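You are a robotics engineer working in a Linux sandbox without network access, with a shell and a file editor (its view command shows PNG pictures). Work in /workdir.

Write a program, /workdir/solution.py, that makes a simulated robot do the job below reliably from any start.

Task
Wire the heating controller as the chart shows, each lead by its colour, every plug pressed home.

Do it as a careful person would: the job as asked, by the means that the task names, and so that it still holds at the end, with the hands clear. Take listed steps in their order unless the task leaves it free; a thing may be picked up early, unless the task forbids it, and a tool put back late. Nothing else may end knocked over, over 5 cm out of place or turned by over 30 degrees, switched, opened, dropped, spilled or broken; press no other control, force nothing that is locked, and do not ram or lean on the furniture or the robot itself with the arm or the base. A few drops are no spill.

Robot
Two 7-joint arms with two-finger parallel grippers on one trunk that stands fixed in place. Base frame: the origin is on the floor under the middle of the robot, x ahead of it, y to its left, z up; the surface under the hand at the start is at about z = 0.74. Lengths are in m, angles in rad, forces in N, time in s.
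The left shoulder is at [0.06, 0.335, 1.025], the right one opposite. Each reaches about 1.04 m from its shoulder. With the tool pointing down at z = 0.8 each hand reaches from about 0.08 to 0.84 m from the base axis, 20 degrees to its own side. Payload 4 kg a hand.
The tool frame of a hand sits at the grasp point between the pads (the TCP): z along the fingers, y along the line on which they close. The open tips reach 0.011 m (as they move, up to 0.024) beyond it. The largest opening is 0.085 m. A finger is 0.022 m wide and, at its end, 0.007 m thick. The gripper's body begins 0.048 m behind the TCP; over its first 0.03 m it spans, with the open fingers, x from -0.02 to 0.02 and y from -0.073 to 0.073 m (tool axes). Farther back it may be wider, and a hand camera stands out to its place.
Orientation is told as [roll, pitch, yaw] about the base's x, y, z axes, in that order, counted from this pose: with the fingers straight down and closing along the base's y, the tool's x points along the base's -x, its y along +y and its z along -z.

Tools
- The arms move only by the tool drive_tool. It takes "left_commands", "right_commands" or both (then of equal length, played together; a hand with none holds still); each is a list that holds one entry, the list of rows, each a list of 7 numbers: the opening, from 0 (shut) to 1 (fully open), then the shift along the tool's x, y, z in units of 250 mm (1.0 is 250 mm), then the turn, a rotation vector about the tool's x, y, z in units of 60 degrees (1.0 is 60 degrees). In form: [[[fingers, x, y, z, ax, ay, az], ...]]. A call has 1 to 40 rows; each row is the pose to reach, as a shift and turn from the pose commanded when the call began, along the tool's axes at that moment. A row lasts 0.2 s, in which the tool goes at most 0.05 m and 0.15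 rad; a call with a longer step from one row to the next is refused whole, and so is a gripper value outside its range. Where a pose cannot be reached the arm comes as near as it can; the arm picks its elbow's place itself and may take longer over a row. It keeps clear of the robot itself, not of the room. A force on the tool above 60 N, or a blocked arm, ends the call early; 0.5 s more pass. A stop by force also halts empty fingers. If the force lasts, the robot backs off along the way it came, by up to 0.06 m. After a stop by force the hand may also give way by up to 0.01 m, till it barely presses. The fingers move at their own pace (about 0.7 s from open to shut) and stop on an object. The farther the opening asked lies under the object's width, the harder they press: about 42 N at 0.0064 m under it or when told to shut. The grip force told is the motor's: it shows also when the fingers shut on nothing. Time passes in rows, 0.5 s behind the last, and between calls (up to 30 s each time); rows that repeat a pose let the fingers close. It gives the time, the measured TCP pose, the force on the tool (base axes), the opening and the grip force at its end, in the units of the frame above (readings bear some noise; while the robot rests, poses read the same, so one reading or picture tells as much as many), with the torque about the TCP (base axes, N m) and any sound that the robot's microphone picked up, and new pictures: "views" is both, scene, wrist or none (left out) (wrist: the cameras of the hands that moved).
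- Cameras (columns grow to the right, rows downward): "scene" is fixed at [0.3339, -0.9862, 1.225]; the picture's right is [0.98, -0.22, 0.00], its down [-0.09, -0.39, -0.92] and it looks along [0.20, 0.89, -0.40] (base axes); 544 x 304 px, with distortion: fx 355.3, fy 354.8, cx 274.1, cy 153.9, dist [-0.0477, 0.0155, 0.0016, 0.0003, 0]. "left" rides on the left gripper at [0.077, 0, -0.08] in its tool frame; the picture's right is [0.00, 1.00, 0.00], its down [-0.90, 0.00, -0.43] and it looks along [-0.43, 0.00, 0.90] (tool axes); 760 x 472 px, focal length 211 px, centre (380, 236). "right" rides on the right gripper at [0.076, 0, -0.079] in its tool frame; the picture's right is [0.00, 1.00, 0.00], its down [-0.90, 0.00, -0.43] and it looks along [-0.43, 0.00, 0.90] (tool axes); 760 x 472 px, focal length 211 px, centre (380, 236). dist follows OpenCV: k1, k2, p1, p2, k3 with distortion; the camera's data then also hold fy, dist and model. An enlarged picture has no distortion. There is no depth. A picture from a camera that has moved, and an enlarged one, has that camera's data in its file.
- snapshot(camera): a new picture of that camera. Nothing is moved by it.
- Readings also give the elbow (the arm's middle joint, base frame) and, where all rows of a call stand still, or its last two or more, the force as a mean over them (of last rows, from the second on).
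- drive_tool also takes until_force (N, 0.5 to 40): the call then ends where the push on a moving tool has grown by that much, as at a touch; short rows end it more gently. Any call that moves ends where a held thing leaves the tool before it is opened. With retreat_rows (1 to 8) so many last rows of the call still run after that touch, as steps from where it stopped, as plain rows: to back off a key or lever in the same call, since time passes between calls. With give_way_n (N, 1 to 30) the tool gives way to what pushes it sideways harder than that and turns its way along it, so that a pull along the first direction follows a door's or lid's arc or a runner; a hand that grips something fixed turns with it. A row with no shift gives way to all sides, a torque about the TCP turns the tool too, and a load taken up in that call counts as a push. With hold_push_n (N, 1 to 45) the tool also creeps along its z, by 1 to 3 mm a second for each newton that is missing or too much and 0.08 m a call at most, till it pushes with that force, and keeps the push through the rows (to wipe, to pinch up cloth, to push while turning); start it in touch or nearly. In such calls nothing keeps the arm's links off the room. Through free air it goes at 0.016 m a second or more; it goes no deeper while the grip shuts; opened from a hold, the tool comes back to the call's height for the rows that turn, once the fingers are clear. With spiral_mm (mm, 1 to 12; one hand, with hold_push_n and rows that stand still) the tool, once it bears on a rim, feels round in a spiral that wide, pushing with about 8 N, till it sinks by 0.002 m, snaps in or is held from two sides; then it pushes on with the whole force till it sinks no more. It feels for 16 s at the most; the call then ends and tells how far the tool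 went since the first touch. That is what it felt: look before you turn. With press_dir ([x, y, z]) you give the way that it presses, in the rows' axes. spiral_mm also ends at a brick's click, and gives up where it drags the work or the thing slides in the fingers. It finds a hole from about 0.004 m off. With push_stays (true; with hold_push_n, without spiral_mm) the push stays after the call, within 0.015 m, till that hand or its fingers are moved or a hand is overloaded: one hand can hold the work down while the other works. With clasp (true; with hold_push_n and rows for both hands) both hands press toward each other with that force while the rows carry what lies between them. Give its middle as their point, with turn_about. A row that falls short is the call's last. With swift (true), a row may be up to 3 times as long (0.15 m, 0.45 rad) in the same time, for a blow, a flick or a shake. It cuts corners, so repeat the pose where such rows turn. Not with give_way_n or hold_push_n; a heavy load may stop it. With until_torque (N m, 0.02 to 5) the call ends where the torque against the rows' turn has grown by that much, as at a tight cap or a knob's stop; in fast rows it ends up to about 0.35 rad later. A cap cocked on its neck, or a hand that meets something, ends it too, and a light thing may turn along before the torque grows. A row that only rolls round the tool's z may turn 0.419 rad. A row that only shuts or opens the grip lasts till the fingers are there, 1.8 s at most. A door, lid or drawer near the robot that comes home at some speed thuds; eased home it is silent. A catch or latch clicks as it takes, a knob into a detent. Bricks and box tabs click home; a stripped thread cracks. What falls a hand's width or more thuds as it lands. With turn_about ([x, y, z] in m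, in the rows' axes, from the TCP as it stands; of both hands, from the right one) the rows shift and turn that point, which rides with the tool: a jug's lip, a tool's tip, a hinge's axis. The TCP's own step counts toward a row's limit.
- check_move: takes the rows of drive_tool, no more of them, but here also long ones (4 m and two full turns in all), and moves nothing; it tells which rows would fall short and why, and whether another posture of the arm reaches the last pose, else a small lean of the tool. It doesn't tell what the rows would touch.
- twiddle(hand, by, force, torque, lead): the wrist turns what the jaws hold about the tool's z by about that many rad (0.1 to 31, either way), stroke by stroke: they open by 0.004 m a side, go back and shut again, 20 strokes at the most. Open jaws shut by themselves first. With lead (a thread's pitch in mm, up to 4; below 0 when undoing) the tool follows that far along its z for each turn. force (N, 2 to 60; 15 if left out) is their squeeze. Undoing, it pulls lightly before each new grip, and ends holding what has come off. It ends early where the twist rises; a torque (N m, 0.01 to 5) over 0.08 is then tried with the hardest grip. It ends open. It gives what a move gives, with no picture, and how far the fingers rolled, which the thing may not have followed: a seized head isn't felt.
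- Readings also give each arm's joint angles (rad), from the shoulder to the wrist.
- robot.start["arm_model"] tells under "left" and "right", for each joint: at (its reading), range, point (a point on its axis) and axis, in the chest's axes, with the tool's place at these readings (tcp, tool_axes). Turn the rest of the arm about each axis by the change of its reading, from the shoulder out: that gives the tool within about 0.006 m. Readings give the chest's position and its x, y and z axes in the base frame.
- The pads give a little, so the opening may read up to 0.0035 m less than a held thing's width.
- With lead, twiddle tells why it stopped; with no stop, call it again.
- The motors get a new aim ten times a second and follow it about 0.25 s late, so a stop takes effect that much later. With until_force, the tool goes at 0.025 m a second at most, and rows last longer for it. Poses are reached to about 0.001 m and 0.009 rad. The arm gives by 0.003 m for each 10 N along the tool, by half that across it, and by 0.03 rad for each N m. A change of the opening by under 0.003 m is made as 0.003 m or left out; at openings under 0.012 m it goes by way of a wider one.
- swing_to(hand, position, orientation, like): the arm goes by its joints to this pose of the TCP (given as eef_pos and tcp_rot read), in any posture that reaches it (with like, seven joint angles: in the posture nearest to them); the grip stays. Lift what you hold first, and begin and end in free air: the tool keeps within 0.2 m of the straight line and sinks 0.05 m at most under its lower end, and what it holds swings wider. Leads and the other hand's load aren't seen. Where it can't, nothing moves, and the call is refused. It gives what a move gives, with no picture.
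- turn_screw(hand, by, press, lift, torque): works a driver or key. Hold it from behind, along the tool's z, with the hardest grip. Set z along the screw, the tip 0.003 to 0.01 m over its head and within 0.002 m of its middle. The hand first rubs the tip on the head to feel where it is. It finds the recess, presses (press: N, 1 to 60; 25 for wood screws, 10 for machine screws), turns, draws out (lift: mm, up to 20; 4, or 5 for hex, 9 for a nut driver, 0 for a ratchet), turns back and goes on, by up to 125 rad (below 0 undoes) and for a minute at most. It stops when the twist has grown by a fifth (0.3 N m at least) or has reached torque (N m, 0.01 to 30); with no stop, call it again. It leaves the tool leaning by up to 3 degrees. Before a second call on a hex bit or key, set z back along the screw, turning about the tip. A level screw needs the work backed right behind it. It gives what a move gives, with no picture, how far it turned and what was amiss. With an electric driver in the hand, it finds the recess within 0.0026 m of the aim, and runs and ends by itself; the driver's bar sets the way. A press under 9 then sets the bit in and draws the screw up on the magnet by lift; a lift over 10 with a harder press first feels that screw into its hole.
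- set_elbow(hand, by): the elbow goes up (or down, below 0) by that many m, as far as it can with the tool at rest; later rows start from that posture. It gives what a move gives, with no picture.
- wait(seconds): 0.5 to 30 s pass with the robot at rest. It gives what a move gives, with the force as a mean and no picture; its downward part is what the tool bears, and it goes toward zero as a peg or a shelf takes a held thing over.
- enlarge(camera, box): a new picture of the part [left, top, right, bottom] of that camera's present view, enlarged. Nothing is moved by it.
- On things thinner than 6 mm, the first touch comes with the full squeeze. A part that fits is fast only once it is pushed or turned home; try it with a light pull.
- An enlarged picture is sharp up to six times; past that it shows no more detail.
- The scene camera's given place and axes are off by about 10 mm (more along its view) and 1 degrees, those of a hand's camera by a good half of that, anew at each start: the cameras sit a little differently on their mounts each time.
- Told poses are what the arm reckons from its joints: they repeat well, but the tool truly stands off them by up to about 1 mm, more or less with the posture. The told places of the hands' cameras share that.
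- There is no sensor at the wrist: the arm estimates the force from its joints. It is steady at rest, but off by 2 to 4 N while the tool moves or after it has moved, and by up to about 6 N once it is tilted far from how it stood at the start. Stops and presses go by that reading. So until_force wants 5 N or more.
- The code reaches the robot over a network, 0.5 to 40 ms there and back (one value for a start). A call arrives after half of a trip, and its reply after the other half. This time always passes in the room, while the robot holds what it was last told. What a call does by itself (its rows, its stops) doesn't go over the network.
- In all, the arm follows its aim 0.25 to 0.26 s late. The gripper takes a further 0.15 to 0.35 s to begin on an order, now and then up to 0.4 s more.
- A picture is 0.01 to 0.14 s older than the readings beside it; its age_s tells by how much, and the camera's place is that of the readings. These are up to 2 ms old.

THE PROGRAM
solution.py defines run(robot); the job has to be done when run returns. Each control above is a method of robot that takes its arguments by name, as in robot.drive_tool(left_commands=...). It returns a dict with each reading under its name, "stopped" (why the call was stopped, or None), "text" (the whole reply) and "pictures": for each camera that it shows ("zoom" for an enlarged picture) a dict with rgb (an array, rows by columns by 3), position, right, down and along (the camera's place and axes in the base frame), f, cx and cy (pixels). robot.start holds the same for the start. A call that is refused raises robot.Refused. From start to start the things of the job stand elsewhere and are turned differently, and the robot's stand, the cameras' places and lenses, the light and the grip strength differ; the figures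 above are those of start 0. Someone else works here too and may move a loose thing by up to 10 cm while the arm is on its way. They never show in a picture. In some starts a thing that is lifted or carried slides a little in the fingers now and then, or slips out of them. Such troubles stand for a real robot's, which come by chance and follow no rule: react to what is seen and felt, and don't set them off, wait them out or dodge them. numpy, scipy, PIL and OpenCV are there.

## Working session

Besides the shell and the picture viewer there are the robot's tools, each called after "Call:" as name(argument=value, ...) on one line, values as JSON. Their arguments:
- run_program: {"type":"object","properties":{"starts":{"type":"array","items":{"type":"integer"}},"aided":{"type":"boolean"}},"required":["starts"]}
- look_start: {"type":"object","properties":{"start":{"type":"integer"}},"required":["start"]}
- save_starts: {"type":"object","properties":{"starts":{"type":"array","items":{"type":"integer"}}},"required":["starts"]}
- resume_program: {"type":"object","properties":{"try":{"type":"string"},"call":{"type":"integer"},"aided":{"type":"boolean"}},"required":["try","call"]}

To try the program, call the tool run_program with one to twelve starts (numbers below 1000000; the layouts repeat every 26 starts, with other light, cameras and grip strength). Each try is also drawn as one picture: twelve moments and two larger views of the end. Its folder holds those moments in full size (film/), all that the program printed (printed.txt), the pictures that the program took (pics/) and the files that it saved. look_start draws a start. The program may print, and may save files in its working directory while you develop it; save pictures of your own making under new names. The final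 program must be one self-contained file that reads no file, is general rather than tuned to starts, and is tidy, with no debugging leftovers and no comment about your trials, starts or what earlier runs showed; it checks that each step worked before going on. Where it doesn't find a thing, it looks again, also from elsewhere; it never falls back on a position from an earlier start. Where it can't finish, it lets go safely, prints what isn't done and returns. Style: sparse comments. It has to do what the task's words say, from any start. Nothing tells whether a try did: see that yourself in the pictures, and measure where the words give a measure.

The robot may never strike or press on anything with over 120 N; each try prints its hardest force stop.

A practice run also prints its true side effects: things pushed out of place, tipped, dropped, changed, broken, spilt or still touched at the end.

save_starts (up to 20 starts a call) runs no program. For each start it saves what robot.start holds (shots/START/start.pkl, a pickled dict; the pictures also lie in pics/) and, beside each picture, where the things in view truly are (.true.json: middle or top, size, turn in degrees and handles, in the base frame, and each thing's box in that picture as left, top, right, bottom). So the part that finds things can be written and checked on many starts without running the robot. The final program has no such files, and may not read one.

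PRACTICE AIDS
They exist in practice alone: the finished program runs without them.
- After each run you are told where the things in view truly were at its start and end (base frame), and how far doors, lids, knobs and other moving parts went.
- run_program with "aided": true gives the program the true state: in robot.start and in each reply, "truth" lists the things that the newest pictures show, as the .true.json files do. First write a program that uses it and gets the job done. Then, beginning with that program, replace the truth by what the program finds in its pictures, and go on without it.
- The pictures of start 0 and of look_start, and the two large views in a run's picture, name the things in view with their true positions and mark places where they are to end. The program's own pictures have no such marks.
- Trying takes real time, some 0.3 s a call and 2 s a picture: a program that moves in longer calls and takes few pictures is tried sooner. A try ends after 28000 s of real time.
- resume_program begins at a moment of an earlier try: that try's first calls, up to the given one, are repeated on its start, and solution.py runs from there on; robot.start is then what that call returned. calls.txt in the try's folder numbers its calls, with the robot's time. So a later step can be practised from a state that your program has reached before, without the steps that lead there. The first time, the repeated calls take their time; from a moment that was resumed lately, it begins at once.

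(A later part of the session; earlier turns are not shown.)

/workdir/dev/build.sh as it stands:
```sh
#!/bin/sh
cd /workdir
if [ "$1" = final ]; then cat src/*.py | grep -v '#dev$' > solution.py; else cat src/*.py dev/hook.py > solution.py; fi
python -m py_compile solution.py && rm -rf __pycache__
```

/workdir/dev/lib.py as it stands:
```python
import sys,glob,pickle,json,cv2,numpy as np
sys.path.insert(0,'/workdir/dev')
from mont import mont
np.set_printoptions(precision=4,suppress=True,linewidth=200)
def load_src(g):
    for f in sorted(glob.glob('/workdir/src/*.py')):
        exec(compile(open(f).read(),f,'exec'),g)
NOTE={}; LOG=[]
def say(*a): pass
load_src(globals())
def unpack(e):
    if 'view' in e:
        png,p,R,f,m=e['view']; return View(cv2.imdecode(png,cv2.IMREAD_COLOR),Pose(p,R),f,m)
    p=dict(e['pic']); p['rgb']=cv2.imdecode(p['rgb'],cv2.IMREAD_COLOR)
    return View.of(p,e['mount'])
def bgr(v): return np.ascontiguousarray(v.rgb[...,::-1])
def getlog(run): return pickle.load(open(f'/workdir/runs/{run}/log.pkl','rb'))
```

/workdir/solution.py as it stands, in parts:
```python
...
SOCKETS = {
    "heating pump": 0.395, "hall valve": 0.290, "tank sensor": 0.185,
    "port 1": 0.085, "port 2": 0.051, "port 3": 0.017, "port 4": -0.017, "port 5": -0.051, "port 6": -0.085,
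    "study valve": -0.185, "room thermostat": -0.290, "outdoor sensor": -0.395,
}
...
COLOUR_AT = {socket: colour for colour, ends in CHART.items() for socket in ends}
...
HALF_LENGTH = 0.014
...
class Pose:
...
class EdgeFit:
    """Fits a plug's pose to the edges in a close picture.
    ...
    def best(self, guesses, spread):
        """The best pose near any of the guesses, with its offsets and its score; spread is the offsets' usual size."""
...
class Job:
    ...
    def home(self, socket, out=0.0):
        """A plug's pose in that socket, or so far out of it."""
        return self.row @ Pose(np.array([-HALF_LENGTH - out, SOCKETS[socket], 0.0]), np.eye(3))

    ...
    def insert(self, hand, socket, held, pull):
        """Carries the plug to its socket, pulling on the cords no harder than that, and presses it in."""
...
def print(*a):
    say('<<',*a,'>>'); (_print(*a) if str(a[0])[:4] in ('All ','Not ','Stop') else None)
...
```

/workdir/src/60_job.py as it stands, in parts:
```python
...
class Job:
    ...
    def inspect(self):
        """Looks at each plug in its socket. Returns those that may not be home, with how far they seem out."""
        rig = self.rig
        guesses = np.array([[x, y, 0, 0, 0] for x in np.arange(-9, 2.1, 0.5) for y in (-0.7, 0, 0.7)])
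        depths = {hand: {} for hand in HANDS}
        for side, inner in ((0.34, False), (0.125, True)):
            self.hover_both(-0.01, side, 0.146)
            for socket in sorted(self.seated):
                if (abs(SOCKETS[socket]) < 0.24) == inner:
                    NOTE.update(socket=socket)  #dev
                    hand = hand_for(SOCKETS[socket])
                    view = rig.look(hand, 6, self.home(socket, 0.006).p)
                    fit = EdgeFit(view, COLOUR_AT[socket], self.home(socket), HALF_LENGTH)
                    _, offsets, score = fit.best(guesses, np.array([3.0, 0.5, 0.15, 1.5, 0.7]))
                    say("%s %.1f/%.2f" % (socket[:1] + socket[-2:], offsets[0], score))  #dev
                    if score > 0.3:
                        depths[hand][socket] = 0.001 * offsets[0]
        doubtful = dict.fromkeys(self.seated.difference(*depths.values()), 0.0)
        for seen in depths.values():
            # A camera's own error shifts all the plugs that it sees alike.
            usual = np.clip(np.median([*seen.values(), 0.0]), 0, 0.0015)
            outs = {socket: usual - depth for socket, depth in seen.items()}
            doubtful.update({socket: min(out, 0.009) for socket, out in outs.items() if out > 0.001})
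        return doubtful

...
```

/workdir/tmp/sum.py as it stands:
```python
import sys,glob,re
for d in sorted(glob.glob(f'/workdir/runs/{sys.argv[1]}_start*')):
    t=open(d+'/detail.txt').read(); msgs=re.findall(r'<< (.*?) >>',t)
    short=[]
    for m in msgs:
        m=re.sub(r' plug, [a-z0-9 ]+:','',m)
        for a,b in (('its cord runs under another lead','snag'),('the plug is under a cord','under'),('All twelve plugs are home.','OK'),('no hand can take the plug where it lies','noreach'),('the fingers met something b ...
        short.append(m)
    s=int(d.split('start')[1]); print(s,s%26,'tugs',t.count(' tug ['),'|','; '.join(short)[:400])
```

Call:
run_program(starts=[2022,2023,2024,2025,2026,2027,2028,2032,2040,2041,2043,2044], aided=true)

```text
start 2022: the program ran to its end; ended at 555 s after 338 calls; force stops 0; side effects: none; picture: runs/027_start2022/film.png
truly, at the start (base frame, m): red lead middle [0.421, 0.074, 0.743]; red lead plug middle [0.539, 0.143, 0.747], turned -77.0 degrees; red lead plug middle [0.558, 0.065, 0.747], turned -77.0 degrees; blue lead middle [0.509, 0.244, 0.743]; blue lead plug middle [0.614, 0.332, 0.747], turned -67.0 degrees; blue lead plug middle [0.645, 0.258, 0.747], turned -67.0 degrees; yellow lead middle [0.442, -0.151, 0.744]; yellow lead plug middle [0.57, -0.104, 0.747], turned -84.0 degrees; yellow lead plug middle [0.577, -0.182, 0.747], turned -88.0 degrees; green lead middle [0.442, -0.276, 0.744]; green lead plug middle [0.579, -0.267, 0.747], turned -103.0 degrees; green lead plug middle [0.561, -0.345, 0.748], turned -102.0 degrees; white lead middle [0.541, -0.109, 0.743]; white lead plug middle [0.654, -0.038, 0.747], turned -75.0 degrees; white lead plug middle [0.678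, -0.103, 0.747], turned -72.0 degrees; black lead middle [0.502, -0.372, 0.743]
truly, at the end (base frame, m): red lead middle [0.606, 0.138, 0.756]; red lead plug middle [0.711, 0.295, 0.774], turned -90.0 degrees; red lead plug middle [0.711, -0.015, 0.774], turned -90.0 degrees; blue lead middle [0.597, 0.055, 0.756]; blue lead plug middle [0.711, 0.19, 0.774], turned -90.0 degrees; blue lead plug middle [0.711, -0.083, 0.774], turned -90.0 degrees; yellow lead middle [0.591, -0.036, 0.753]; yellow lead plug middle [0.711, 0.085, 0.774], turned -89.0 degrees; yellow lead plug middle [0.711, -0.151, 0.774], turned -90.0 degrees; green lead middle [0.593, -0.16, 0.755]; green lead plug middle [0.711, -0.049, 0.774], turned -90.0 degrees; green lead plug middle [0.711, -0.285, 0.774], turned -90.0 degrees; white lead middle [0.597, -0.251, 0.757]; white lead plug middle [0.711, -0.117, 0.774], turned -90.0 degrees; white lead plug middle [0.71, -0.39, 0.775], turned -90.0 degrees; black lead middle [0.605, -0.341, 0.755]
All twelve plugs are home.

start 2023: the program ran to its end; ended at 506 s after 320 calls; force stops 0; side effects: none; picture: runs/027_start2023/film.png
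truly, at the start (base frame, m): red lead middle [0.502, 0.202, 0.743]; red lead plug middle [0.639, 0.194, 0.747], turned -110.0 degrees; red lead plug middle [0.611, 0.119, 0.747], turned -109.0 degrees; blue lead middle [0.452, 0.242, 0.744]; blue lead plug middle [0.58, 0.27, 0.747], turned -94.0 degrees; blue lead plug middle [0.586, 0.192, 0.747], turned -100.0 degrees; yellow lead middle [0.497, -0.019, 0.743]; yellow lead plug middle [0.622, 0.038, 0.747], turned -83.0 degrees; yellow lead plug middle [0.632, -0.042, 0.747], turned -83.0 degrees; green lead middle [0.527, -0.343, 0.743]; green lead plug middle [0.641, -0.267, 0.747], turned -72.0 degrees; green lead plug middle [0.665, -0.344, 0.747], turned -72.0 degrees; white lead middle [0.529, -0.149, 0.743]; white lead plug middle [0.65, -0.084, 0.747], turned -78.0 degrees; white lead plug middle [0.666, -0.162, 0.747], turned -78.0 degrees; black lead middle [0.509, -0.454, 0.743]
truly, at the end (base frame, m): red lead middle [0.605, 0.139, 0.757]; red lead plug middle [0.711, 0.295, 0.774], turned -90.0 degrees; red lead plug middle [0.711, -0.015, 0.774], turned -90.0 degrees; blue lead middle [0.597, 0.056, 0.755]; blue lead plug middle [0.711, 0.19, 0.774], turned -90.0 degrees; blue lead plug middle [0.711, -0.083, 0.774], turned -90.0 degrees; yellow lead middle [0.591, -0.033, 0.754]; yellow lead plug middle [0.711, 0.085, 0.774], turned -90.0 degrees; yellow lead plug middle [0.711, -0.151, 0.774], turned -90.0 degrees; green lead middle [0.602, -0.198, 0.759]; green lead plug middle [0.711, -0.049, 0.774], turned -89.0 degrees; green lead plug middle [0.711, -0.285, 0.774], turned -89.0 degrees; white lead middle [0.6, -0.24, 0.754]; white lead plug middle [0.711, -0.118, 0.774], turned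 -89.0 degrees; white lead plug middle [0.711, -0.39, 0.774], turned -91.0 degrees; black lead middle [0.608, -0.328, 0.757]
All twelve plugs are home.

start 2024: the program ran to its end; ended at 485 s after 304 calls; force stops 0; side effects: none; picture: runs/027_start2024/film.png
truly, at the start (base frame, m): red lead middle [0.464, 0.22, 0.744]; red lead plug middle [0.603, 0.241, 0.747], turned -98.0 degrees; red lead plug middle [0.585, 0.163, 0.747], turned -102.0 degrees; blue lead middle [0.42, 0.321, 0.743]; blue lead plug middle [0.517, 0.416, 0.747], turned -60.0 degrees; blue lead plug middle [0.556, 0.347, 0.747], turned -63.0 degrees; yellow lead middle [0.464, -0.024, 0.744]; yellow lead plug middle [0.599, 0.006, 0.747], turned -95.0 degrees; yellow lead plug middle [0.591, -0.074, 0.747], turned -95.0 degrees; green lead middle [0.382, -0.195, 0.743]; green lead plug middle [0.518, -0.179, 0.747], turned -100.0 degrees; green lead plug middle [0.504, -0.258, 0.747], turned -100.0 degrees; white lead middle [0.408, -0.064, 0.743]; white lead plug middle [0.542, -0.036, 0.747], turned -95.0 degrees; white lead plug middle [0.535, -0.116, 0.747], turned -95.0 degrees; black lead middle [0.406, -0.446, 0.743]
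truly, at the end (base frame, m): red lead middle [0.556, 0.24, 0.755]; red lead plug middle [0.661, 0.395, 0.775], turned -90.0 degrees; red lead plug middle [0.661, 0.085, 0.774], turned -90.0 degrees; blue lead middle [0.547, 0.152, 0.756]; blue lead plug middle [0.661, 0.29, 0.774], turned -90.0 degrees; blue lead plug middle [0.661, 0.017, 0.774], turned -90.0 degrees; yellow lead middle [0.541, 0.066, 0.755]; yellow lead plug middle [0.661, 0.185, 0.774], turned -90.0 degrees; yellow lead plug middle [0.661, -0.051, 0.774], turned -90.0 degrees; green lead middle [0.541, -0.067, 0.756]; green lead plug middle [0.661, 0.051, 0.774], turned -90.0 degrees; green lead plug middle [0.661, -0.185, 0.774], turned -91.0 degrees; white lead middle [0.548, -0.153, 0.756]; white lead plug middle [0.66, -0.017, 0.774], turned -90.0 degrees; white lead plug middle [0.661, -0.29, 0.774], turned -90.0 degrees; black lead middle [0.555, -0.24, 0.757]
All twelve plugs are home.

start 2025: the program ran to its end; ended at 520 s after 330 calls; force stops 0; side effects: none; picture: runs/027_start2025/film.png
truly, at the start (base frame, m): red lead middle [0.496, 0.105, 0.743]; red lead plug middle [0.625, 0.151, 0.747], turned -87.0 degrees; red lead plug middle [0.628, 0.071, 0.747], turned -87.0 degrees; blue lead middle [0.414, 0.276, 0.743]; blue lead plug middle [0.538, 0.336, 0.747], turned -81.0 degrees; blue lead plug middle [0.55, 0.257, 0.747], turned -81.0 degrees; yellow lead middle [0.451, -0.032, 0.743]; yellow lead plug middle [0.58, -0.001, 0.747], turned -88.0 degrees; yellow lead plug middle [0.584, -0.081, 0.747], turned -88.0 degrees; green lead middle [0.469, -0.325, 0.743]; green lead plug middle [0.592, -0.265, 0.747], turned -81.0 degrees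; green lead plug middle [0.605, -0.344, 0.747], turned -81.0 degrees; white lead middle [0.41, -0.177, 0.743]; white lead plug middle [0.519, -0.093, 0.747], turned -69.0 degrees; white lead plug middle [0.547, -0.168, 0.747], turned -69.0 degrees; black lead middle [0.388, -0.493, 0.743]
truly, at the end (base frame, m): red lead middle [0.555, 0.14, 0.756]; red lead plug middle [0.661, 0.295, 0.774], turned -90.0 degrees; red lead plug middle [0.661, -0.015, 0.774], turned -90.0 degrees; blue lead middle [0.546, 0.054, 0.758]; blue lead plug middle [0.661, 0.19, 0.774], turned -90.0 degrees; blue lead plug middle [0.661, -0.083, 0.774], turned -91.0 degrees; yellow lead middle [0.541, -0.03, 0.754]; yellow lead plug middle [0.661, 0.085, 0.774], turned -90.0 degrees; yellow lead plug middle [0.661, -0.151, 0.774], turned -90.0 degrees; green lead middle [0.541, -0.165, 0.755]; green lead plug middle [0.661, -0.049, 0.774], turned -90.0 degrees; green lead plug middle [0.661, -0.285, 0.774], turned -91.0 degrees; white lead middle [0.547, -0.253, 0.754]; white lead plug middle [0.661, -0.117, 0.774], turned -90.0 degrees; white lead plug middle [0.661, -0.39, 0.774], turned -91.0 degrees; black lead middle [0.555, -0.34, 0.757]
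All twelve plugs are home.

start 2026: the program ran to its end; ended at 482 s after 304 calls; force stops 0; side effects: none; picture: runs/027_start2026/film.png
truly, at the start (base frame, m): red lead middle [0.496, 0.196, 0.743]; red lead plug middle [0.629, 0.232, 0.747], turned -92.0 degrees; red lead plug middle [0.626, 0.152, 0.747], turned -92.0 degrees; blue lead middle [0.35, 0.253, 0.742]; blue lead plug middle [0.487, 0.262, 0.747], turned -103.0 degrees; blue lead plug middle [0.468, 0.184, 0.748], turned -103.0 degrees; yellow lead middle [0.487, 0.033, 0.743]; yellow lead plug middle [0.61, 0.093, 0.747], turned -81.0 degrees; yellow lead plug middle [0.622, 0.014, 0.747], turned -81.0 degrees; green lead middle [0.484, -0.347, 0.743]; green lead plug middle [0.586, -0.27, 0.747], turned -59.0 degrees; green lead plug middle [0.627, -0.338, 0.747], turned -59.0 degrees; white lead middle [0.459, -0.139, 0.743]; white lead plug middle [0.574, -0.065, 0.747], turned -74.0 degrees; white lead plug middle [0.596, -0.142, 0.747], turned -74.0 degrees; black lead middle [0.393, -0.438, 0.743]
truly, at the end (base frame, m): red lead middle [0.556, 0.189, 0.756]; red lead plug middle [0.661, 0.345, 0.774], turned -90.0 degrees; red lead plug middle [0.661, 0.035, 0.774], turned -90.0 degrees; blue lead middle [0.547, 0.102, 0.757]; blue lead plug middle [0.661, 0.24, 0.774], turned -90.0 degrees; blue lead plug middle [0.661, -0.033, 0.774], turned -90.0 degrees; yellow lead middle [0.541, 0.014, 0.754]; yellow lead plug middle [0.661, 0.135, 0.774], turned -90.0 degrees; yellow lead plug middle [0.661, -0.101, 0.774], turned -90.0 degrees; green lead middle [0.542, -0.108, 0.756]; green lead plug middle [0.661, 0.001, 0.774], turned -90.0 degrees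; green lead plug middle [0.661, -0.235, 0.774], turned -90.0 degrees; white lead middle [0.548, -0.206, 0.755]; white lead plug middle [0.661, -0.067, 0.774], turned -90.0 degrees; white lead plug middle [0.661, -0.34, 0.774], turned -90.0 degrees; black lead middle [0.555, -0.29, 0.756]
All twelve plugs are home.

start 2027: the program ran to its end; ended at 461 s after 290 calls; force stops 0; side effects: none; picture: runs/027_start2027/film.png
truly, at the start (base frame, m): red lead middle [0.384, 0.146, 0.743]; red lead plug middle [0.519, 0.126, 0.747], turned -115.0 degrees; red lead plug middle [0.485, 0.054, 0.747], turned -115.0 degrees; blue lead middle [0.395, 0.306, 0.743]; blue lead plug middle [0.532, 0.302, 0.747], turned -109.0 degrees; blue lead plug middle [0.506, 0.226, 0.747], turned -109.0 degrees; yellow lead middle [0.4, -0.133, 0.743]; yellow lead plug middle [0.517, -0.061, 0.747], turned -75.0 degrees; yellow lead plug middle [0.537, -0.139, 0.747], turned -76.0 degrees; green lead middle [0.329, -0.319, 0.744]; green lead plug middle [0.464, -0.289, 0.748], turned -93.0 degrees; green lead plug middle [0.455, -0.372, 0.747], turned -93.0 degrees; white lead middle [0.409, -0.299, 0.743]; white lead plug middle [0.503, -0.201, 0.747], turned -61.0 degrees; white lead plug middle [0.544, -0.27, 0.747], turned -61.0 degrees; black lead middle [0.305, -0.474, 0.742]
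truly, at the end (base frame, m): red lead middle [0.505, 0.09, 0.756]; red lead plug middle [0.611, 0.245, 0.774], turned -90.0 degrees; red lead plug middle [0.611, -0.065, 0.774], turned -90.0 degrees; blue lead middle [0.544, -0.008, 0.762]; blue lead plug middle [0.611, 0.14, 0.774], turned -89.0 degrees; blue lead plug middle [0.611, -0.133, 0.774], turned -90.0 degrees; yellow lead middle [0.491, -0.086, 0.755]; yellow lead plug middle [0.611, 0.035, 0.774], turned -90.0 degrees; yellow lead plug middle [0.611, -0.201, 0.774], turned -90.0 degrees; green lead middle [0.491, -0.223, 0.756]; green lead plug middle [0.611, -0.099, 0.774], turned -90.0 degrees; green lead plug middle [0.611, -0.335, 0.774], turned -90.0 degrees; white lead middle [0.497, -0.302, 0.755]; white lead plug middle [0.611, -0.167, 0.774], turned -90.0 degrees; white lead plug middle [0.611, -0.44, 0.774], turned -91.0 degrees; black lead middle [0.505, -0.39, 0.757]
All twelve plugs are home.

start 2028: the program ran to its end; ended at 597 s after 368 calls; force stops 0; side effects: none; picture: runs/027_start2028/film.png
truly, at the start (base frame, m): red lead middle [0.4, 0.135, 0.743]; red lead plug middle [0.534, 0.108, 0.747], turned -119.0 degrees; red lead plug middle [0.496, 0.038, 0.747], turned -119.0 degrees; blue lead middle [0.393, 0.259, 0.743]; blue lead plug middle [0.53, 0.264, 0.747], turned -105.0 degrees; blue lead plug middle [0.51, 0.187, 0.747], turned -105.0 degrees; yellow lead middle [0.438, -0.127, 0.743]; yellow lead plug middle [0.521, -0.017, 0.747], turned -54.0 degrees; yellow lead plug middle [0.568, -0.082, 0.747], turned -54.0 degrees; green lead middle [0.477, -0.408, 0.745]; green lead plug middle [0.599, -0.349, 0.747], turned -82.0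 degrees; green lead plug middle [0.61, -0.428, 0.747], turned -82.0 degrees; white lead middle [0.49, -0.238, 0.743]; white lead plug middle [0.6, -0.155, 0.747], turned -70.0 degrees; white lead plug middle [0.627, -0.23, 0.747], turned -70.0 degrees; black lead middle [0.356, -0.373, 0.742]
truly, at the end (base frame, m): red lead middle [0.556, 0.09, 0.757]; red lead plug middle [0.661, 0.245, 0.774], turned -90.0 degrees; red lead plug middle [0.661, -0.065, 0.774], turned -90.0 degrees; blue lead middle [0.547, 0.004, 0.756]; blue lead plug middle [0.661, 0.14, 0.774], turned -90.0 degrees; blue lead plug middle [0.661, -0.133, 0.774], turned -90.0 degrees; yellow lead middle [0.541, -0.083, 0.755]; yellow lead plug middle [0.661, 0.035, 0.774], turned -90.0 degrees; yellow lead plug middle [0.661, -0.201, 0.774], turned -91.0 degrees; green lead middle [0.542, -0.226, 0.754]; green lead plug middle [0.661, -0.099, 0.774], turned -89.0 degrees; green lead plug middle [0.661, -0.335, 0.774], turned -90.0 degrees; white lead middle [0.548, -0.299, 0.755]; white lead plug middle [0.661, -0.167, 0.774], turned -90.0 degrees; white lead plug middle [0.661, -0.44, 0.774], turned -90.0 degrees; black lead middle [0.555, -0.39, 0.757]
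All twelve plugs are home.

start 2032: the program ran to its end; ended at 553 s after 340 calls; force stops 0; side effects: none; picture: runs/027_start2032/film.png
truly, at the start (base frame, m): red lead middle [0.471, 0.121, 0.744]; red lead plug middle [0.606, 0.101, 0.747], turned -116.0 degrees; red lead plug middle [0.57, 0.024, 0.749], turned -119.0 degrees; blue lead middle [0.528, 0.12, 0.745]; blue lead plug middle [0.616, 0.226, 0.747], turned -57.0 degrees; blue lead plug middle [0.659, 0.158, 0.747], turned -60.0 degrees; yellow lead middle [0.546, 0.007, 0.744]; yellow lead plug middle [0.682, 0.023, 0.747], turned -100.0 degrees; yellow lead plug middle [0.668, -0.056, 0.747], turned -100.0 degrees; green lead middle [0.448, -0.362, 0.744]; green lead plug middle [0.572, -0.329, 0.747], turned -95.0 degrees; green lead plug middle [0.585, -0.409, 0.747], turned -96.0 degrees; white lead middle [0.482, -0.261, 0.744]; white lead plug middle [0.606, -0.189, 0.747], turned -76.0 degrees; white lead plug middle [0.611, -0.268, 0.747], turned -73.0 degrees; black lead middle [0.47, -0.511, 0.743]
truly, at the end (base frame, m): red lead middle [0.612, 0.072, 0.755]; red lead plug middle [0.711, 0.245, 0.774], turned -89.0 degrees; red lead plug middle [0.711, -0.065, 0.774], turned -90.0 degrees; blue lead middle [0.605, 0.023, 0.755]; blue lead plug middle [0.71, 0.14, 0.773], turned -90.0 degrees; blue lead plug middle [0.711, -0.133, 0.774], turned -90.0 degrees; yellow lead middle [0.593, -0.086, 0.756]; yellow lead plug middle [0.711, 0.035, 0.774], turned -90.0 degrees; yellow lead plug middle [0.711, -0.201, 0.774], turned -91.0 degrees; green lead middle [0.596, -0.236, 0.752]; green lead plug middle [0.711, -0.099, 0.774], turned -89.0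 degrees; green lead plug middle [0.711, -0.335, 0.774], turned -89.0 degrees; white lead middle [0.599, -0.291, 0.757]; white lead plug middle [0.711, -0.167, 0.774], turned -90.0 degrees; white lead plug middle [0.711, -0.44, 0.774], turned -91.0 degrees; black lead middle [0.605, -0.39, 0.757]
All twelve plugs are home.

start 2040: the program ran to its end; ended at 541 s after 333 calls; force stops 0; side effects: none; picture: runs/027_start2040/film.png
truly, at the start (base frame, m): red lead middle [0.538, 0.131, 0.743]; red lead plug middle [0.65, 0.198, 0.747], turned -69.0 degrees; red lead plug middle [0.68, 0.124, 0.747], turned -69.0 degrees; blue lead middle [0.541, 0.3, 0.743]; blue lead plug middle [0.644, 0.39, 0.747], turned -66.0 degrees; blue lead plug middle [0.677, 0.317, 0.747], turned -66.0 degrees; yellow lead middle [0.49, -0.017, 0.744]; yellow lead plug middle [0.58, 0.086, 0.747], turned -57.0 degrees; yellow lead plug middle [0.623, 0.019, 0.747], turned -58.0 degrees; green lead middle [0.461, -0.215, 0.743]; green lead plug middle [0.595, -0.244, 0.747], turned -119.0 degrees; green lead plug middle [0.556, -0.314, 0.747], turned -119.0 degrees; white lead middle [0.502, -0.069, 0.744]; white lead plug middle [0.639, -0.054, 0.748], turned -101.0 degrees; white lead plug middle [0.622, -0.133, 0.747], turned -99.0 degrees; black lead middle [0.51, -0.364, 0.743]
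truly, at the end (base frame, m): red lead middle [0.608, 0.198, 0.755]; red lead plug middle [0.711, 0.345, 0.774], turned -90.0 degrees; red lead plug middle [0.711, 0.035, 0.774], turned -90.0 degrees; blue lead middle [0.597, 0.105, 0.754]; blue lead plug middle [0.711, 0.24, 0.774], turned -90.0 degrees; blue lead plug middle [0.711, -0.033, 0.774], turned -90.0 degrees; yellow lead middle [0.606, -0.02, 0.759]; yellow lead plug middle [0.711, 0.135, 0.774], turned -89.0 degrees; yellow lead plug middle [0.711, -0.101, 0.774], turned -90.0 degrees; green lead middle [0.593, -0.115, 0.757]; green lead plug middle [0.711, 0.001, 0.774], turned -90.0 degrees; green lead plug middle [0.711, -0.235, 0.774], turned -90.0 degrees; white lead middle [0.602, -0.198, 0.756]; white lead plug middle [0.711, -0.067, 0.774], turned -90.0 degrees; white lead plug middle [0.711, -0.34, 0.774], turned -91.0 degrees; black lead middle [0.605, -0.29, 0.757]
All twelve plugs are home.

start 2041: the program ran to its end; ended at 529 s after 343 calls; force stops 0; side effects: none; picture: runs/027_start2041/film.png
truly, at the start (base frame, m): red lead middle [0.33, 0.14, 0.743]; red lead plug middle [0.456, 0.193, 0.747], turned -84.0 degrees; red lead plug middle [0.464, 0.114, 0.747], turned -84.0 degrees; blue lead middle [0.407, 0.266, 0.743]; blue lead plug middle [0.509, 0.357, 0.747], turned -65.0 degrees; blue lead plug middle [0.543, 0.285, 0.747], turned -65.0 degrees; yellow lead middle [0.434, 0.074, 0.743]; yellow lead plug middle [0.557, 0.147, 0.747], turned -106.0 degrees; yellow lead plug middle [0.535, 0.071, 0.747], turned -106.0 degrees; green lead middle [0.287, -0.121, 0.741]; green lead plug middle [0.423, -0.136, 0.747], turned -113.0 degrees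; green lead plug middle [0.392, -0.209, 0.748], turned -113.0 degrees; white lead middle [0.402, -0.174, 0.743]; white lead plug middle [0.511, -0.092, 0.747], turned -70.0 degrees; white lead plug middle [0.539, -0.167, 0.747], turned -70.0 degrees; black lead middle [0.356, -0.433, 0.743]
truly, at the end (base frame, m): red lead middle [0.506, 0.19, 0.755]; red lead plug middle [0.611, 0.345, 0.774], turned -90.0 degrees; red lead plug middle [0.611, 0.035, 0.774], turned -90.0 degrees; blue lead middle [0.497, 0.103, 0.756]; blue lead plug middle [0.611, 0.24, 0.774], turned -90.0 degrees; blue lead plug middle [0.611, -0.033, 0.774], turned -91.0 degrees; yellow lead middle [0.511, -0.021, 0.758]; yellow lead plug middle [0.61, 0.134, 0.774], turned -88.0 degrees; yellow lead plug middle [0.611, -0.101, 0.774], turned -90.0 degrees; green lead middle [0.491, -0.116, 0.755]; green lead plug middle [0.611, 0.001, 0.774], turned -90.0 degrees; green lead plug middle [0.611, -0.235, 0.774], turned -90.0 degrees; white lead middle [0.497, -0.203, 0.754]; white lead plug middle [0.611, -0.067, 0.774], turned -89.0 degrees; white lead plug middle [0.611, -0.34, 0.774], turned -91.0 degrees; black lead middle [0.505, -0.29, 0.757]
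All twelve plugs are home.

start 2043: the program ran to its end; ended at 515 s after 324 calls; force stops 0; side effects: none; picture: runs/027_start2043/film.png
truly, at the start (base frame, m): red lead middle [0.423, 0.215, 0.743]; red lead plug middle [0.539, 0.288, 0.747], turned -75.0 degrees; red lead plug middle [0.56, 0.21, 0.747], turned -75.0 degrees; blue lead middle [0.509, 0.486, 0.743]; blue lead plug middle [0.647, 0.482, 0.747], turned -109.0 degrees; blue lead plug middle [0.621, 0.406, 0.747], turned -109.0 degrees; yellow lead middle [0.533, 0.195, 0.743]; yellow lead plug middle [0.661, 0.244, 0.747], turned -86.0 degrees; yellow lead plug middle [0.666, 0.164, 0.747], turned -86.0 degrees; green lead middle [0.548, -0.237, 0.743]; green lead plug middle [0.632, -0.128, 0.747], turned -61.0 degrees; green lead plug middle [0.671, -0.199, 0.747], turned -61.0 degrees; white lead middle [0.471, 0.053, 0.743]; white lead plug middle [0.606, 0.031, 0.747], turned -116.0 degrees; white lead plug middle [0.571, -0.041, 0.747], turned -116.0 degrees; black lead middle [0.467, -0.271, 0.743]
truly, at the end (base frame, m): red lead middle [0.606, 0.289, 0.755]; red lead plug middle [0.71, 0.445, 0.775], turned -90.0 degrees; red lead plug middle [0.711, 0.135, 0.774], turned -90.0 degrees; blue lead middle [0.628, 0.206, 0.766]; blue lead plug middle [0.711, 0.34, 0.774], turned -89.0 degrees; blue lead plug middle [0.711, 0.067, 0.775], turned -90.0 degrees; yellow lead middle [0.591, 0.115, 0.755]; yellow lead plug middle [0.711, 0.235, 0.774], turned -90.0 degrees; yellow lead plug middle [0.711, -0.001, 0.774], turned -90.0 degrees; green lead middle [0.595, -0.03, 0.754]; green lead plug middle [0.711, 0.101, 0.774], turned -89.0 degrees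; green lead plug middle [0.711, -0.135, 0.774], turned -91.0 degrees; white lead middle [0.598, -0.1, 0.756]; white lead plug middle [0.711, 0.033, 0.774], turned -90.0 degrees; white lead plug middle [0.711, -0.24, 0.774], turned -90.0 degrees; black lead middle [0.605, -0.191, 0.756]
All twelve plugs are home.

start 2044: the program ran to its end; ended at 621 s after 397 calls; force stops 0; side effects: none; picture: runs/027_start2044/film.png
truly, at the start (base frame, m): red lead middle [0.369, 0.166, 0.743]; red lead plug middle [0.503, 0.195, 0.747], turned -95.0 degrees; red lead plug middle [0.497, 0.116, 0.747], turned -95.0 degrees; blue lead middle [0.364, 0.309, 0.743]; blue lead plug middle [0.501, 0.311, 0.747], turned -106.0 degrees; blue lead plug middle [0.478, 0.234, 0.747], turned -106.0 degrees; yellow lead middle [0.413, -0.053, 0.743]; yellow lead plug middle [0.547, -0.022, 0.747], turned -94.0 degrees; yellow lead plug middle [0.542, -0.101, 0.747], turned -94.0 degrees; green lead middle [0.427, -0.266, 0.744]; green lead plug middle [0.565, -0.258, 0.747], turned -99.0 degrees; green lead plug middle [0.544, -0.336, 0.747], turned -101.0 degrees; white lead middle [0.422, -0.251, 0.743]; white lead plug middle [0.545, -0.22, 0.747], turned -94.0 degrees; white lead plug middle [0.561, -0.299, 0.747], turned -99.0 degrees; black lead middle [0.36, -0.372, 0.743]
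truly, at the end (base frame, m): red lead middle [0.505, 0.14, 0.757]; red lead plug middle [0.611, 0.295, 0.774], turned -90.0 degrees; red lead plug middle [0.611, -0.015, 0.774], turned -90.0 degrees; blue lead middle [0.496, 0.058, 0.756]; blue lead plug middle [0.61, 0.189, 0.774], turned -88.0 degrees; blue lead plug middle [0.611, -0.083, 0.774], turned -90.0 degrees; yellow lead middle [0.491, -0.035, 0.753]; yellow lead plug middle [0.611, 0.085, 0.774], turned -90.0 degrees; yellow lead plug middle [0.611, -0.151, 0.774], turned -90.0 degrees; green lead middle [0.491, -0.169, 0.755]; green lead plug middle [0.611, -0.049, 0.774], turned -89.0 degrees; green lead plug middle [0.611, -0.285, 0.774], turned -90.0 degrees; white lead middle [0.497, -0.25, 0.755]; white lead plug middle [0.611, -0.117, 0.774], turned -90.0 degrees; white lead plug middle [0.611, -0.39, 0.774], turned -90.0 degrees; black lead middle [0.505, -0.34, 0.757]
All twelve plugs are home.
```

```bash
cd /workdir && python tmp/sum.py 027 | cut -c1-200; dev/build.sh final && cp solution.py tmp/solution_027.py && rm -rf tmp/src_027 && cp -r src tmp/src_027; cat > tmp/insp.py <<'E'
import sys,glob; sys.path.insert(0,'/workdir/tmp')
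from rep import *
from multiprocessing import Pool
def one(d):
    L=pickle.load(open(d+'/log.pkl','rb')); row=Pose(*L['row']); out=[]
    es=[e for e in L['log'] if e['by']=='inspect'][-12:]
    guesses = np.array([[x, y, 0, 0, 0] for x in np.arange(-9, 2.1, 0.5) for y in (-0.7, 0, 0.7)])
    tr=[]
    for e in L['log'][-4:]: tr+=[t for t in e['truth'] or [] if 'plug' in t['name']]
    for e in es:
        s=e['note']['socket']; home=row @ Pose(np.array([-HALF_LENGTH, SOCKETS[s], 0.0]), np.eye(3))
        _,o,sc=EdgeFit(unpack(e),COLOUR_AT[s],home,HALF_LENGTH).best(guesses,np.array([3.0, 0.5, 0.15, 1.5, 0.7]))
        c=[t for t in tr if abs(t['middle'][1]-home.p[1])<0.01]
        out.append((d[-4:],s,e['hand'],o,sc,c[0] if c else None))
    return out
if __name__=='__main__':
    ds=sorted(sum([glob.glob(f'runs/{r}_start*') for r in sys.argv[1:]],[]))
    R=Pool(4).map(one,ds); pickle.dump(R,open('tmp/insp.pkl','wb')); print(R[0][0])
E
python tmp/insp.py 025 027
```

```text
2022 20 tugs 2 | white askew; green snag; green snag; OK
2023 21 tugs 2 | green snag; green snag; OK
2024 22 tugs 1 | white snag; OK
2025 23 tugs 2 | red under; blue under; OK
2026 24 tugs 1 | white snag; OK
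2027 25 tugs 0 | OK
2028 0 tugs 4 | black met plug; black snag; black the fingers did not shut on the cord alone; red snag; red front; black snag; OK
2032 4 tugs 3 | white snag; blue noreach; blue gone; OK
2040 12 tugs 3 | green snag; yellow snag; red snag; OK
2041 13 tugs 3 | yellow under; tug stopped [ 3.  2. -3.] [-0.019  0.014  0.03 ]; yellow under; yellow snag; OK
2043 15 tugs 2 | white snag; red snag; OK
2044 16 tugs 5 | red under; white snag; blue under; red snag; tug stopped [0. 1. 0.] [-0.025  0.015  0.031]; red snag; again {'port 3': 1.3}; OKmultiprocessing.pool.RemoteTraceback: 
"""
Traceback (most recent call last):
  File "/workdir/tmp/insp.py", line 13, in one
    c=[t for t in tr if abs(t['middle'][1]-home.p[1])<0.01]
                            ~^^^^^^^^^^
KeyError: 'middle'
"""

The above exception was the direct cause of the following exception:

Traceback (most recent call last):
  File "/workdir/tmp/insp.py", line 18, in <module>
    R=Pool(4).map(one,ds); pickle.dump(R,open('tmp/insp.pkl','wb')); print(R[0][0])
KeyError: 'middle'
```

```bash
cd /workdir && python - <<'E'
import pickle
L=pickle.load(open('runs/027_start2044/log.pkl','rb'))
print([t for t in L['log'][-2]['truth'] if 'plug' in t['name']][:2])
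E
```

```text
[{'name': 'red lead plug', 'centre': [0.611, 0.295, 0.774], 'size': [0.015, 0.015, 0.048], 'yaw': -90.0, 'tilt': 89, 'foot_top_z': [0.766, 0.782]}, {'name': 'red lead plug', 'centre': [0.611, -0.015, 0.774], 'size': [0.015, 0.015, 0.048], 'yaw': -90.0, 'tilt': 90, 'foot_top_z': [0.766, 0.782]}]
```

```bash
cd /workdir && sed -i "s/t\['middle'\]/t['centre']/; s/; print(R\[0\]\[0\])//" tmp/insp.py && python tmp/insp.py 025 027 && python - <<'E'
import pickle,numpy as np
R=pickle.load(open('tmp/insp.pkl','rb'))
rows=[]
for run in R:
    for hand in ('left','right'):
        es=[e for e in run if e[2]==hand]; usual=np.clip(np.median([e[3][0] for e in es]+[0]),0,1.5)
        for d,s,h,o,sc,t in es:
            if t: rows.append((d,s,usual-o[0],o[3],o[4],sc,round(t['centre'][0]*1000)%50-11,(t['yaw']+180)%180-90,t['tilt']))
a=np.array([r[2:] for r in rows],float)
for k in np.unique(a[:,4]): m=a[:,4]==k; print('true x',k,m.sum(),'out mean/sd/max',a[m,0].mean().round(2),a[m,0].std().round(2),a[m,0].max().round(2))
print('yaw err sd',(a[:,1]-a[:,5]).std(), np.corrcoef(a[:,1],a[:,5])[0,1])
for r in rows:
    if r[6]<0 or abs(r[7])>=2: print(r[:2],np.round(r[2:],1))
E
```

```text
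true x -1.0 15 out mean/sd/max 0.2 0.34 0.8
true x 0.0 225 out mean/sd/max 0.01 0.25 0.82
yaw err sd 0.3663172520472719 0.8051577197311136
('2006', 'port 3') [ 0.1  1.4 -0.4  0.6 -1.   0.  87. ]
('2006', 'tank sensor') [ 0.3  1.9 -0.1  0.5 -1.   2.  89. ]
('2006', 'room thermostat') [ 0.1 -1.5 -0.1  0.6 -1.  -2.  90. ]
('2010', 'port 4') [ 0.   0.3 -0.1  0.6 -1.   1.  89. ]
('2013', 'study valve') [ 0.2 -2.9  0.   0.5 -1.  -3.  90. ]
('2014', 'study valve') [ 0.3 -0.4 -0.1  0.5 -1.   0.  90. ]
('2015', 'tank sensor') [ 0.8  1.7 -0.1  0.5 -1.   1.  90. ]
('2015', 'room thermostat') [ 0.3 -0.6 -0.3  0.6 -1.   0.  89. ]
('2018', 'hall valve') [-0.2  2.4 -0.2  0.5  0.   2.  90. ]
('2020', 'port 5') [ 0.   1.3 -0.1  0.5 -1.   1.  91. ]
('2022', 'room thermostat') [ 0.5 -0.8 -0.2  0.6 -1.   0.  87. ]
('2024', 'port 4') [ 0.4 -0.3 -0.2  0.6 -1.   0.  89. ]
('2032', 'hall valve') [ 0.1 -0.3  0.   0.5 -1.   0.  92. ]
('2041', 'tank sensor') [ 0.7  1.8 -0.   0.5 -1.   2.  90. ]
('2043', 'heating pump') [-0.6 -0.  -0.2  0.5 -1.   0.  88. ]
('2044', 'hall valve') [-0.3  2.4 -0.2  0.5 -1.   2.  90. ]
```

```bash
cd /workdir && sed -i 's/for socket, out in outs.items() if out > 0.001})/for socket, out in outs.items() if out > 0.0007})/' src/60_job.py && dev/build.sh final && awk 'length>120{print FILENAME": "FNR}' solution.py; grep -nE 'say\(|NOTE|LOG|#dev|truth|open\(|pickle|import ' solution.py; python -m pyflakes solution.py 2>&1 | head; python - <<'E'
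import ast,re,collections
s=open('/workdir/solution.py').read(); t=ast.parse(s)
names=collections.Counter(re.findall(r'[A-Za-z_]\w*',s))
for n in ast.walk(t):
    if isinstance(n,(ast.FunctionDef,ast.ClassDef)) and names[n.name]<2 and not n.name.startswith('__'): print('unused',n.name)
    if isinstance(n,ast.Name) and isinstance(n.ctx,ast.Store) and names[n.id]<2: print('unused',n.id)
    if isinstance(n,ast.FunctionDef):
        used={m.id for m in ast.walk(n) if isinstance(m,ast.Name) and isinstance(m.ctx,ast.Load)}
        for a in n.args.args:
            if a.arg not in used and a.arg not in('self','cls'): print('arg',n.name,a.arg)
        for m in ast.walk(n):
            if isinstance(m,ast.Name) and isinstance(m.ctx,ast.Store) and m.id not in used and m.id!='_': print('local',n.name,m.id)
print(len(s.splitlines()),'lines')
E
grep -n '#' solution.py; grep -n -A3 '^$' solution.py | awk -F'[-:]' '0'; sed -n '/    def pull_free/,/    # Plugging in/p' solution.py
```

```text
2:import collections
3:import itertools
4:from dataclasses import dataclass, replace
6:import cv2
7:import numpy as np
8:from scipy.optimize import least_squares, minimize
9:from scipy.spatial import cKDTree
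10:from scipy.spatial.transform import Rotation
python3.13: No module named pyflakes
1394 lines
12:# The row from the robot's left to its right: each socket's distance from the controller's middle.
28:# Hue in degrees and strength of each coloured lead against the grey table.
32:TABLE_DEPTH = 0.35  # Before the row of sockets.
37:# A plug in its own frame: origin in the middle of the body, x toward the pin.
47:RAISED_REACH = 0.11  # So far from a plug in its socket the cord hangs above the table.
449:# The convex parts of a plug that have the lead's colour.
920:    # The rim of the fingers, their links, the gripper's body and its camera, in the tool frame.
974:    # Looking
1009:                # A faint plug that keeps giving trouble may be no more than a crossing of cords.
1032:            # A camera's own error shifts all the plugs that it sees alike.
1038:    # Picking
1182:            # Pushed across the part of itself that turns back, the cord would make a loop.
1217:        # Raised by its cord the plug dips its nose, so that a cord on top slides over it and does not jam behind it.
1223:    # Plugging in
    def pull_free(self, socket, scene):
        rig, plug = self.rig, scene.plugs[socket]
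        for grasp, shift in self.tugs(socket, scene):
            hand = hand_for(grasp.p[1] + shift[1] / 2)
            if self.can_go(hand, grasp.shifted(0.1 * UP), grasp, grasp.shifted(shift)):
                break
        else:
            raise Trouble("the cord cannot be taken either")
        spot = Pose(np.array([*grasp.p[:2], LYING_Z]), grasp.R @ TOOL_DOWN)
        self.vain_tugs.append(spot.p)
        self.approach(hand, grasp.shifted(0.1 * UP), self.CORD_OPENING)
        table = self.table_map(rig.look(hand, 4.5, spot.p), 0.0004)
        cord = within(spot.local(table.places[table.masks[plug.colour]]), (-0.008, 0.008), (0, 0.009))
        if len(cord) < 100:
            raise Trouble("the cord is not where it was seen")
        grasp = grasp.shifted(np.median(cord[:, 1]) * spot.R[:, 1])
        if self.lower(hand, grasp) > 0.003:
            raise Trouble("the fingers met something beside the cord")
        rig.grip(hand, 0)
        if not 0.001 < rig.width(hand) < 0.0075:
            raise Trouble("the fingers did not shut on the cord alone")
        # Raised by its cord the plug dips its nose, so that a cord on top slides over it and does not jam behind it.
        rig.move(hand, grasp.shifted(0.03 * UP), step=0.006)
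        path = grasp.shifted(shift + 0.03 * UP), grasp.shifted(shift + 0.012 * UP)
        if not rig.move(hand, *path, step=0.004, until_force=6.5 if self.failures[socket] < 3 else 16):
            self.vain_tugs.pop()

    # Plugging in
```

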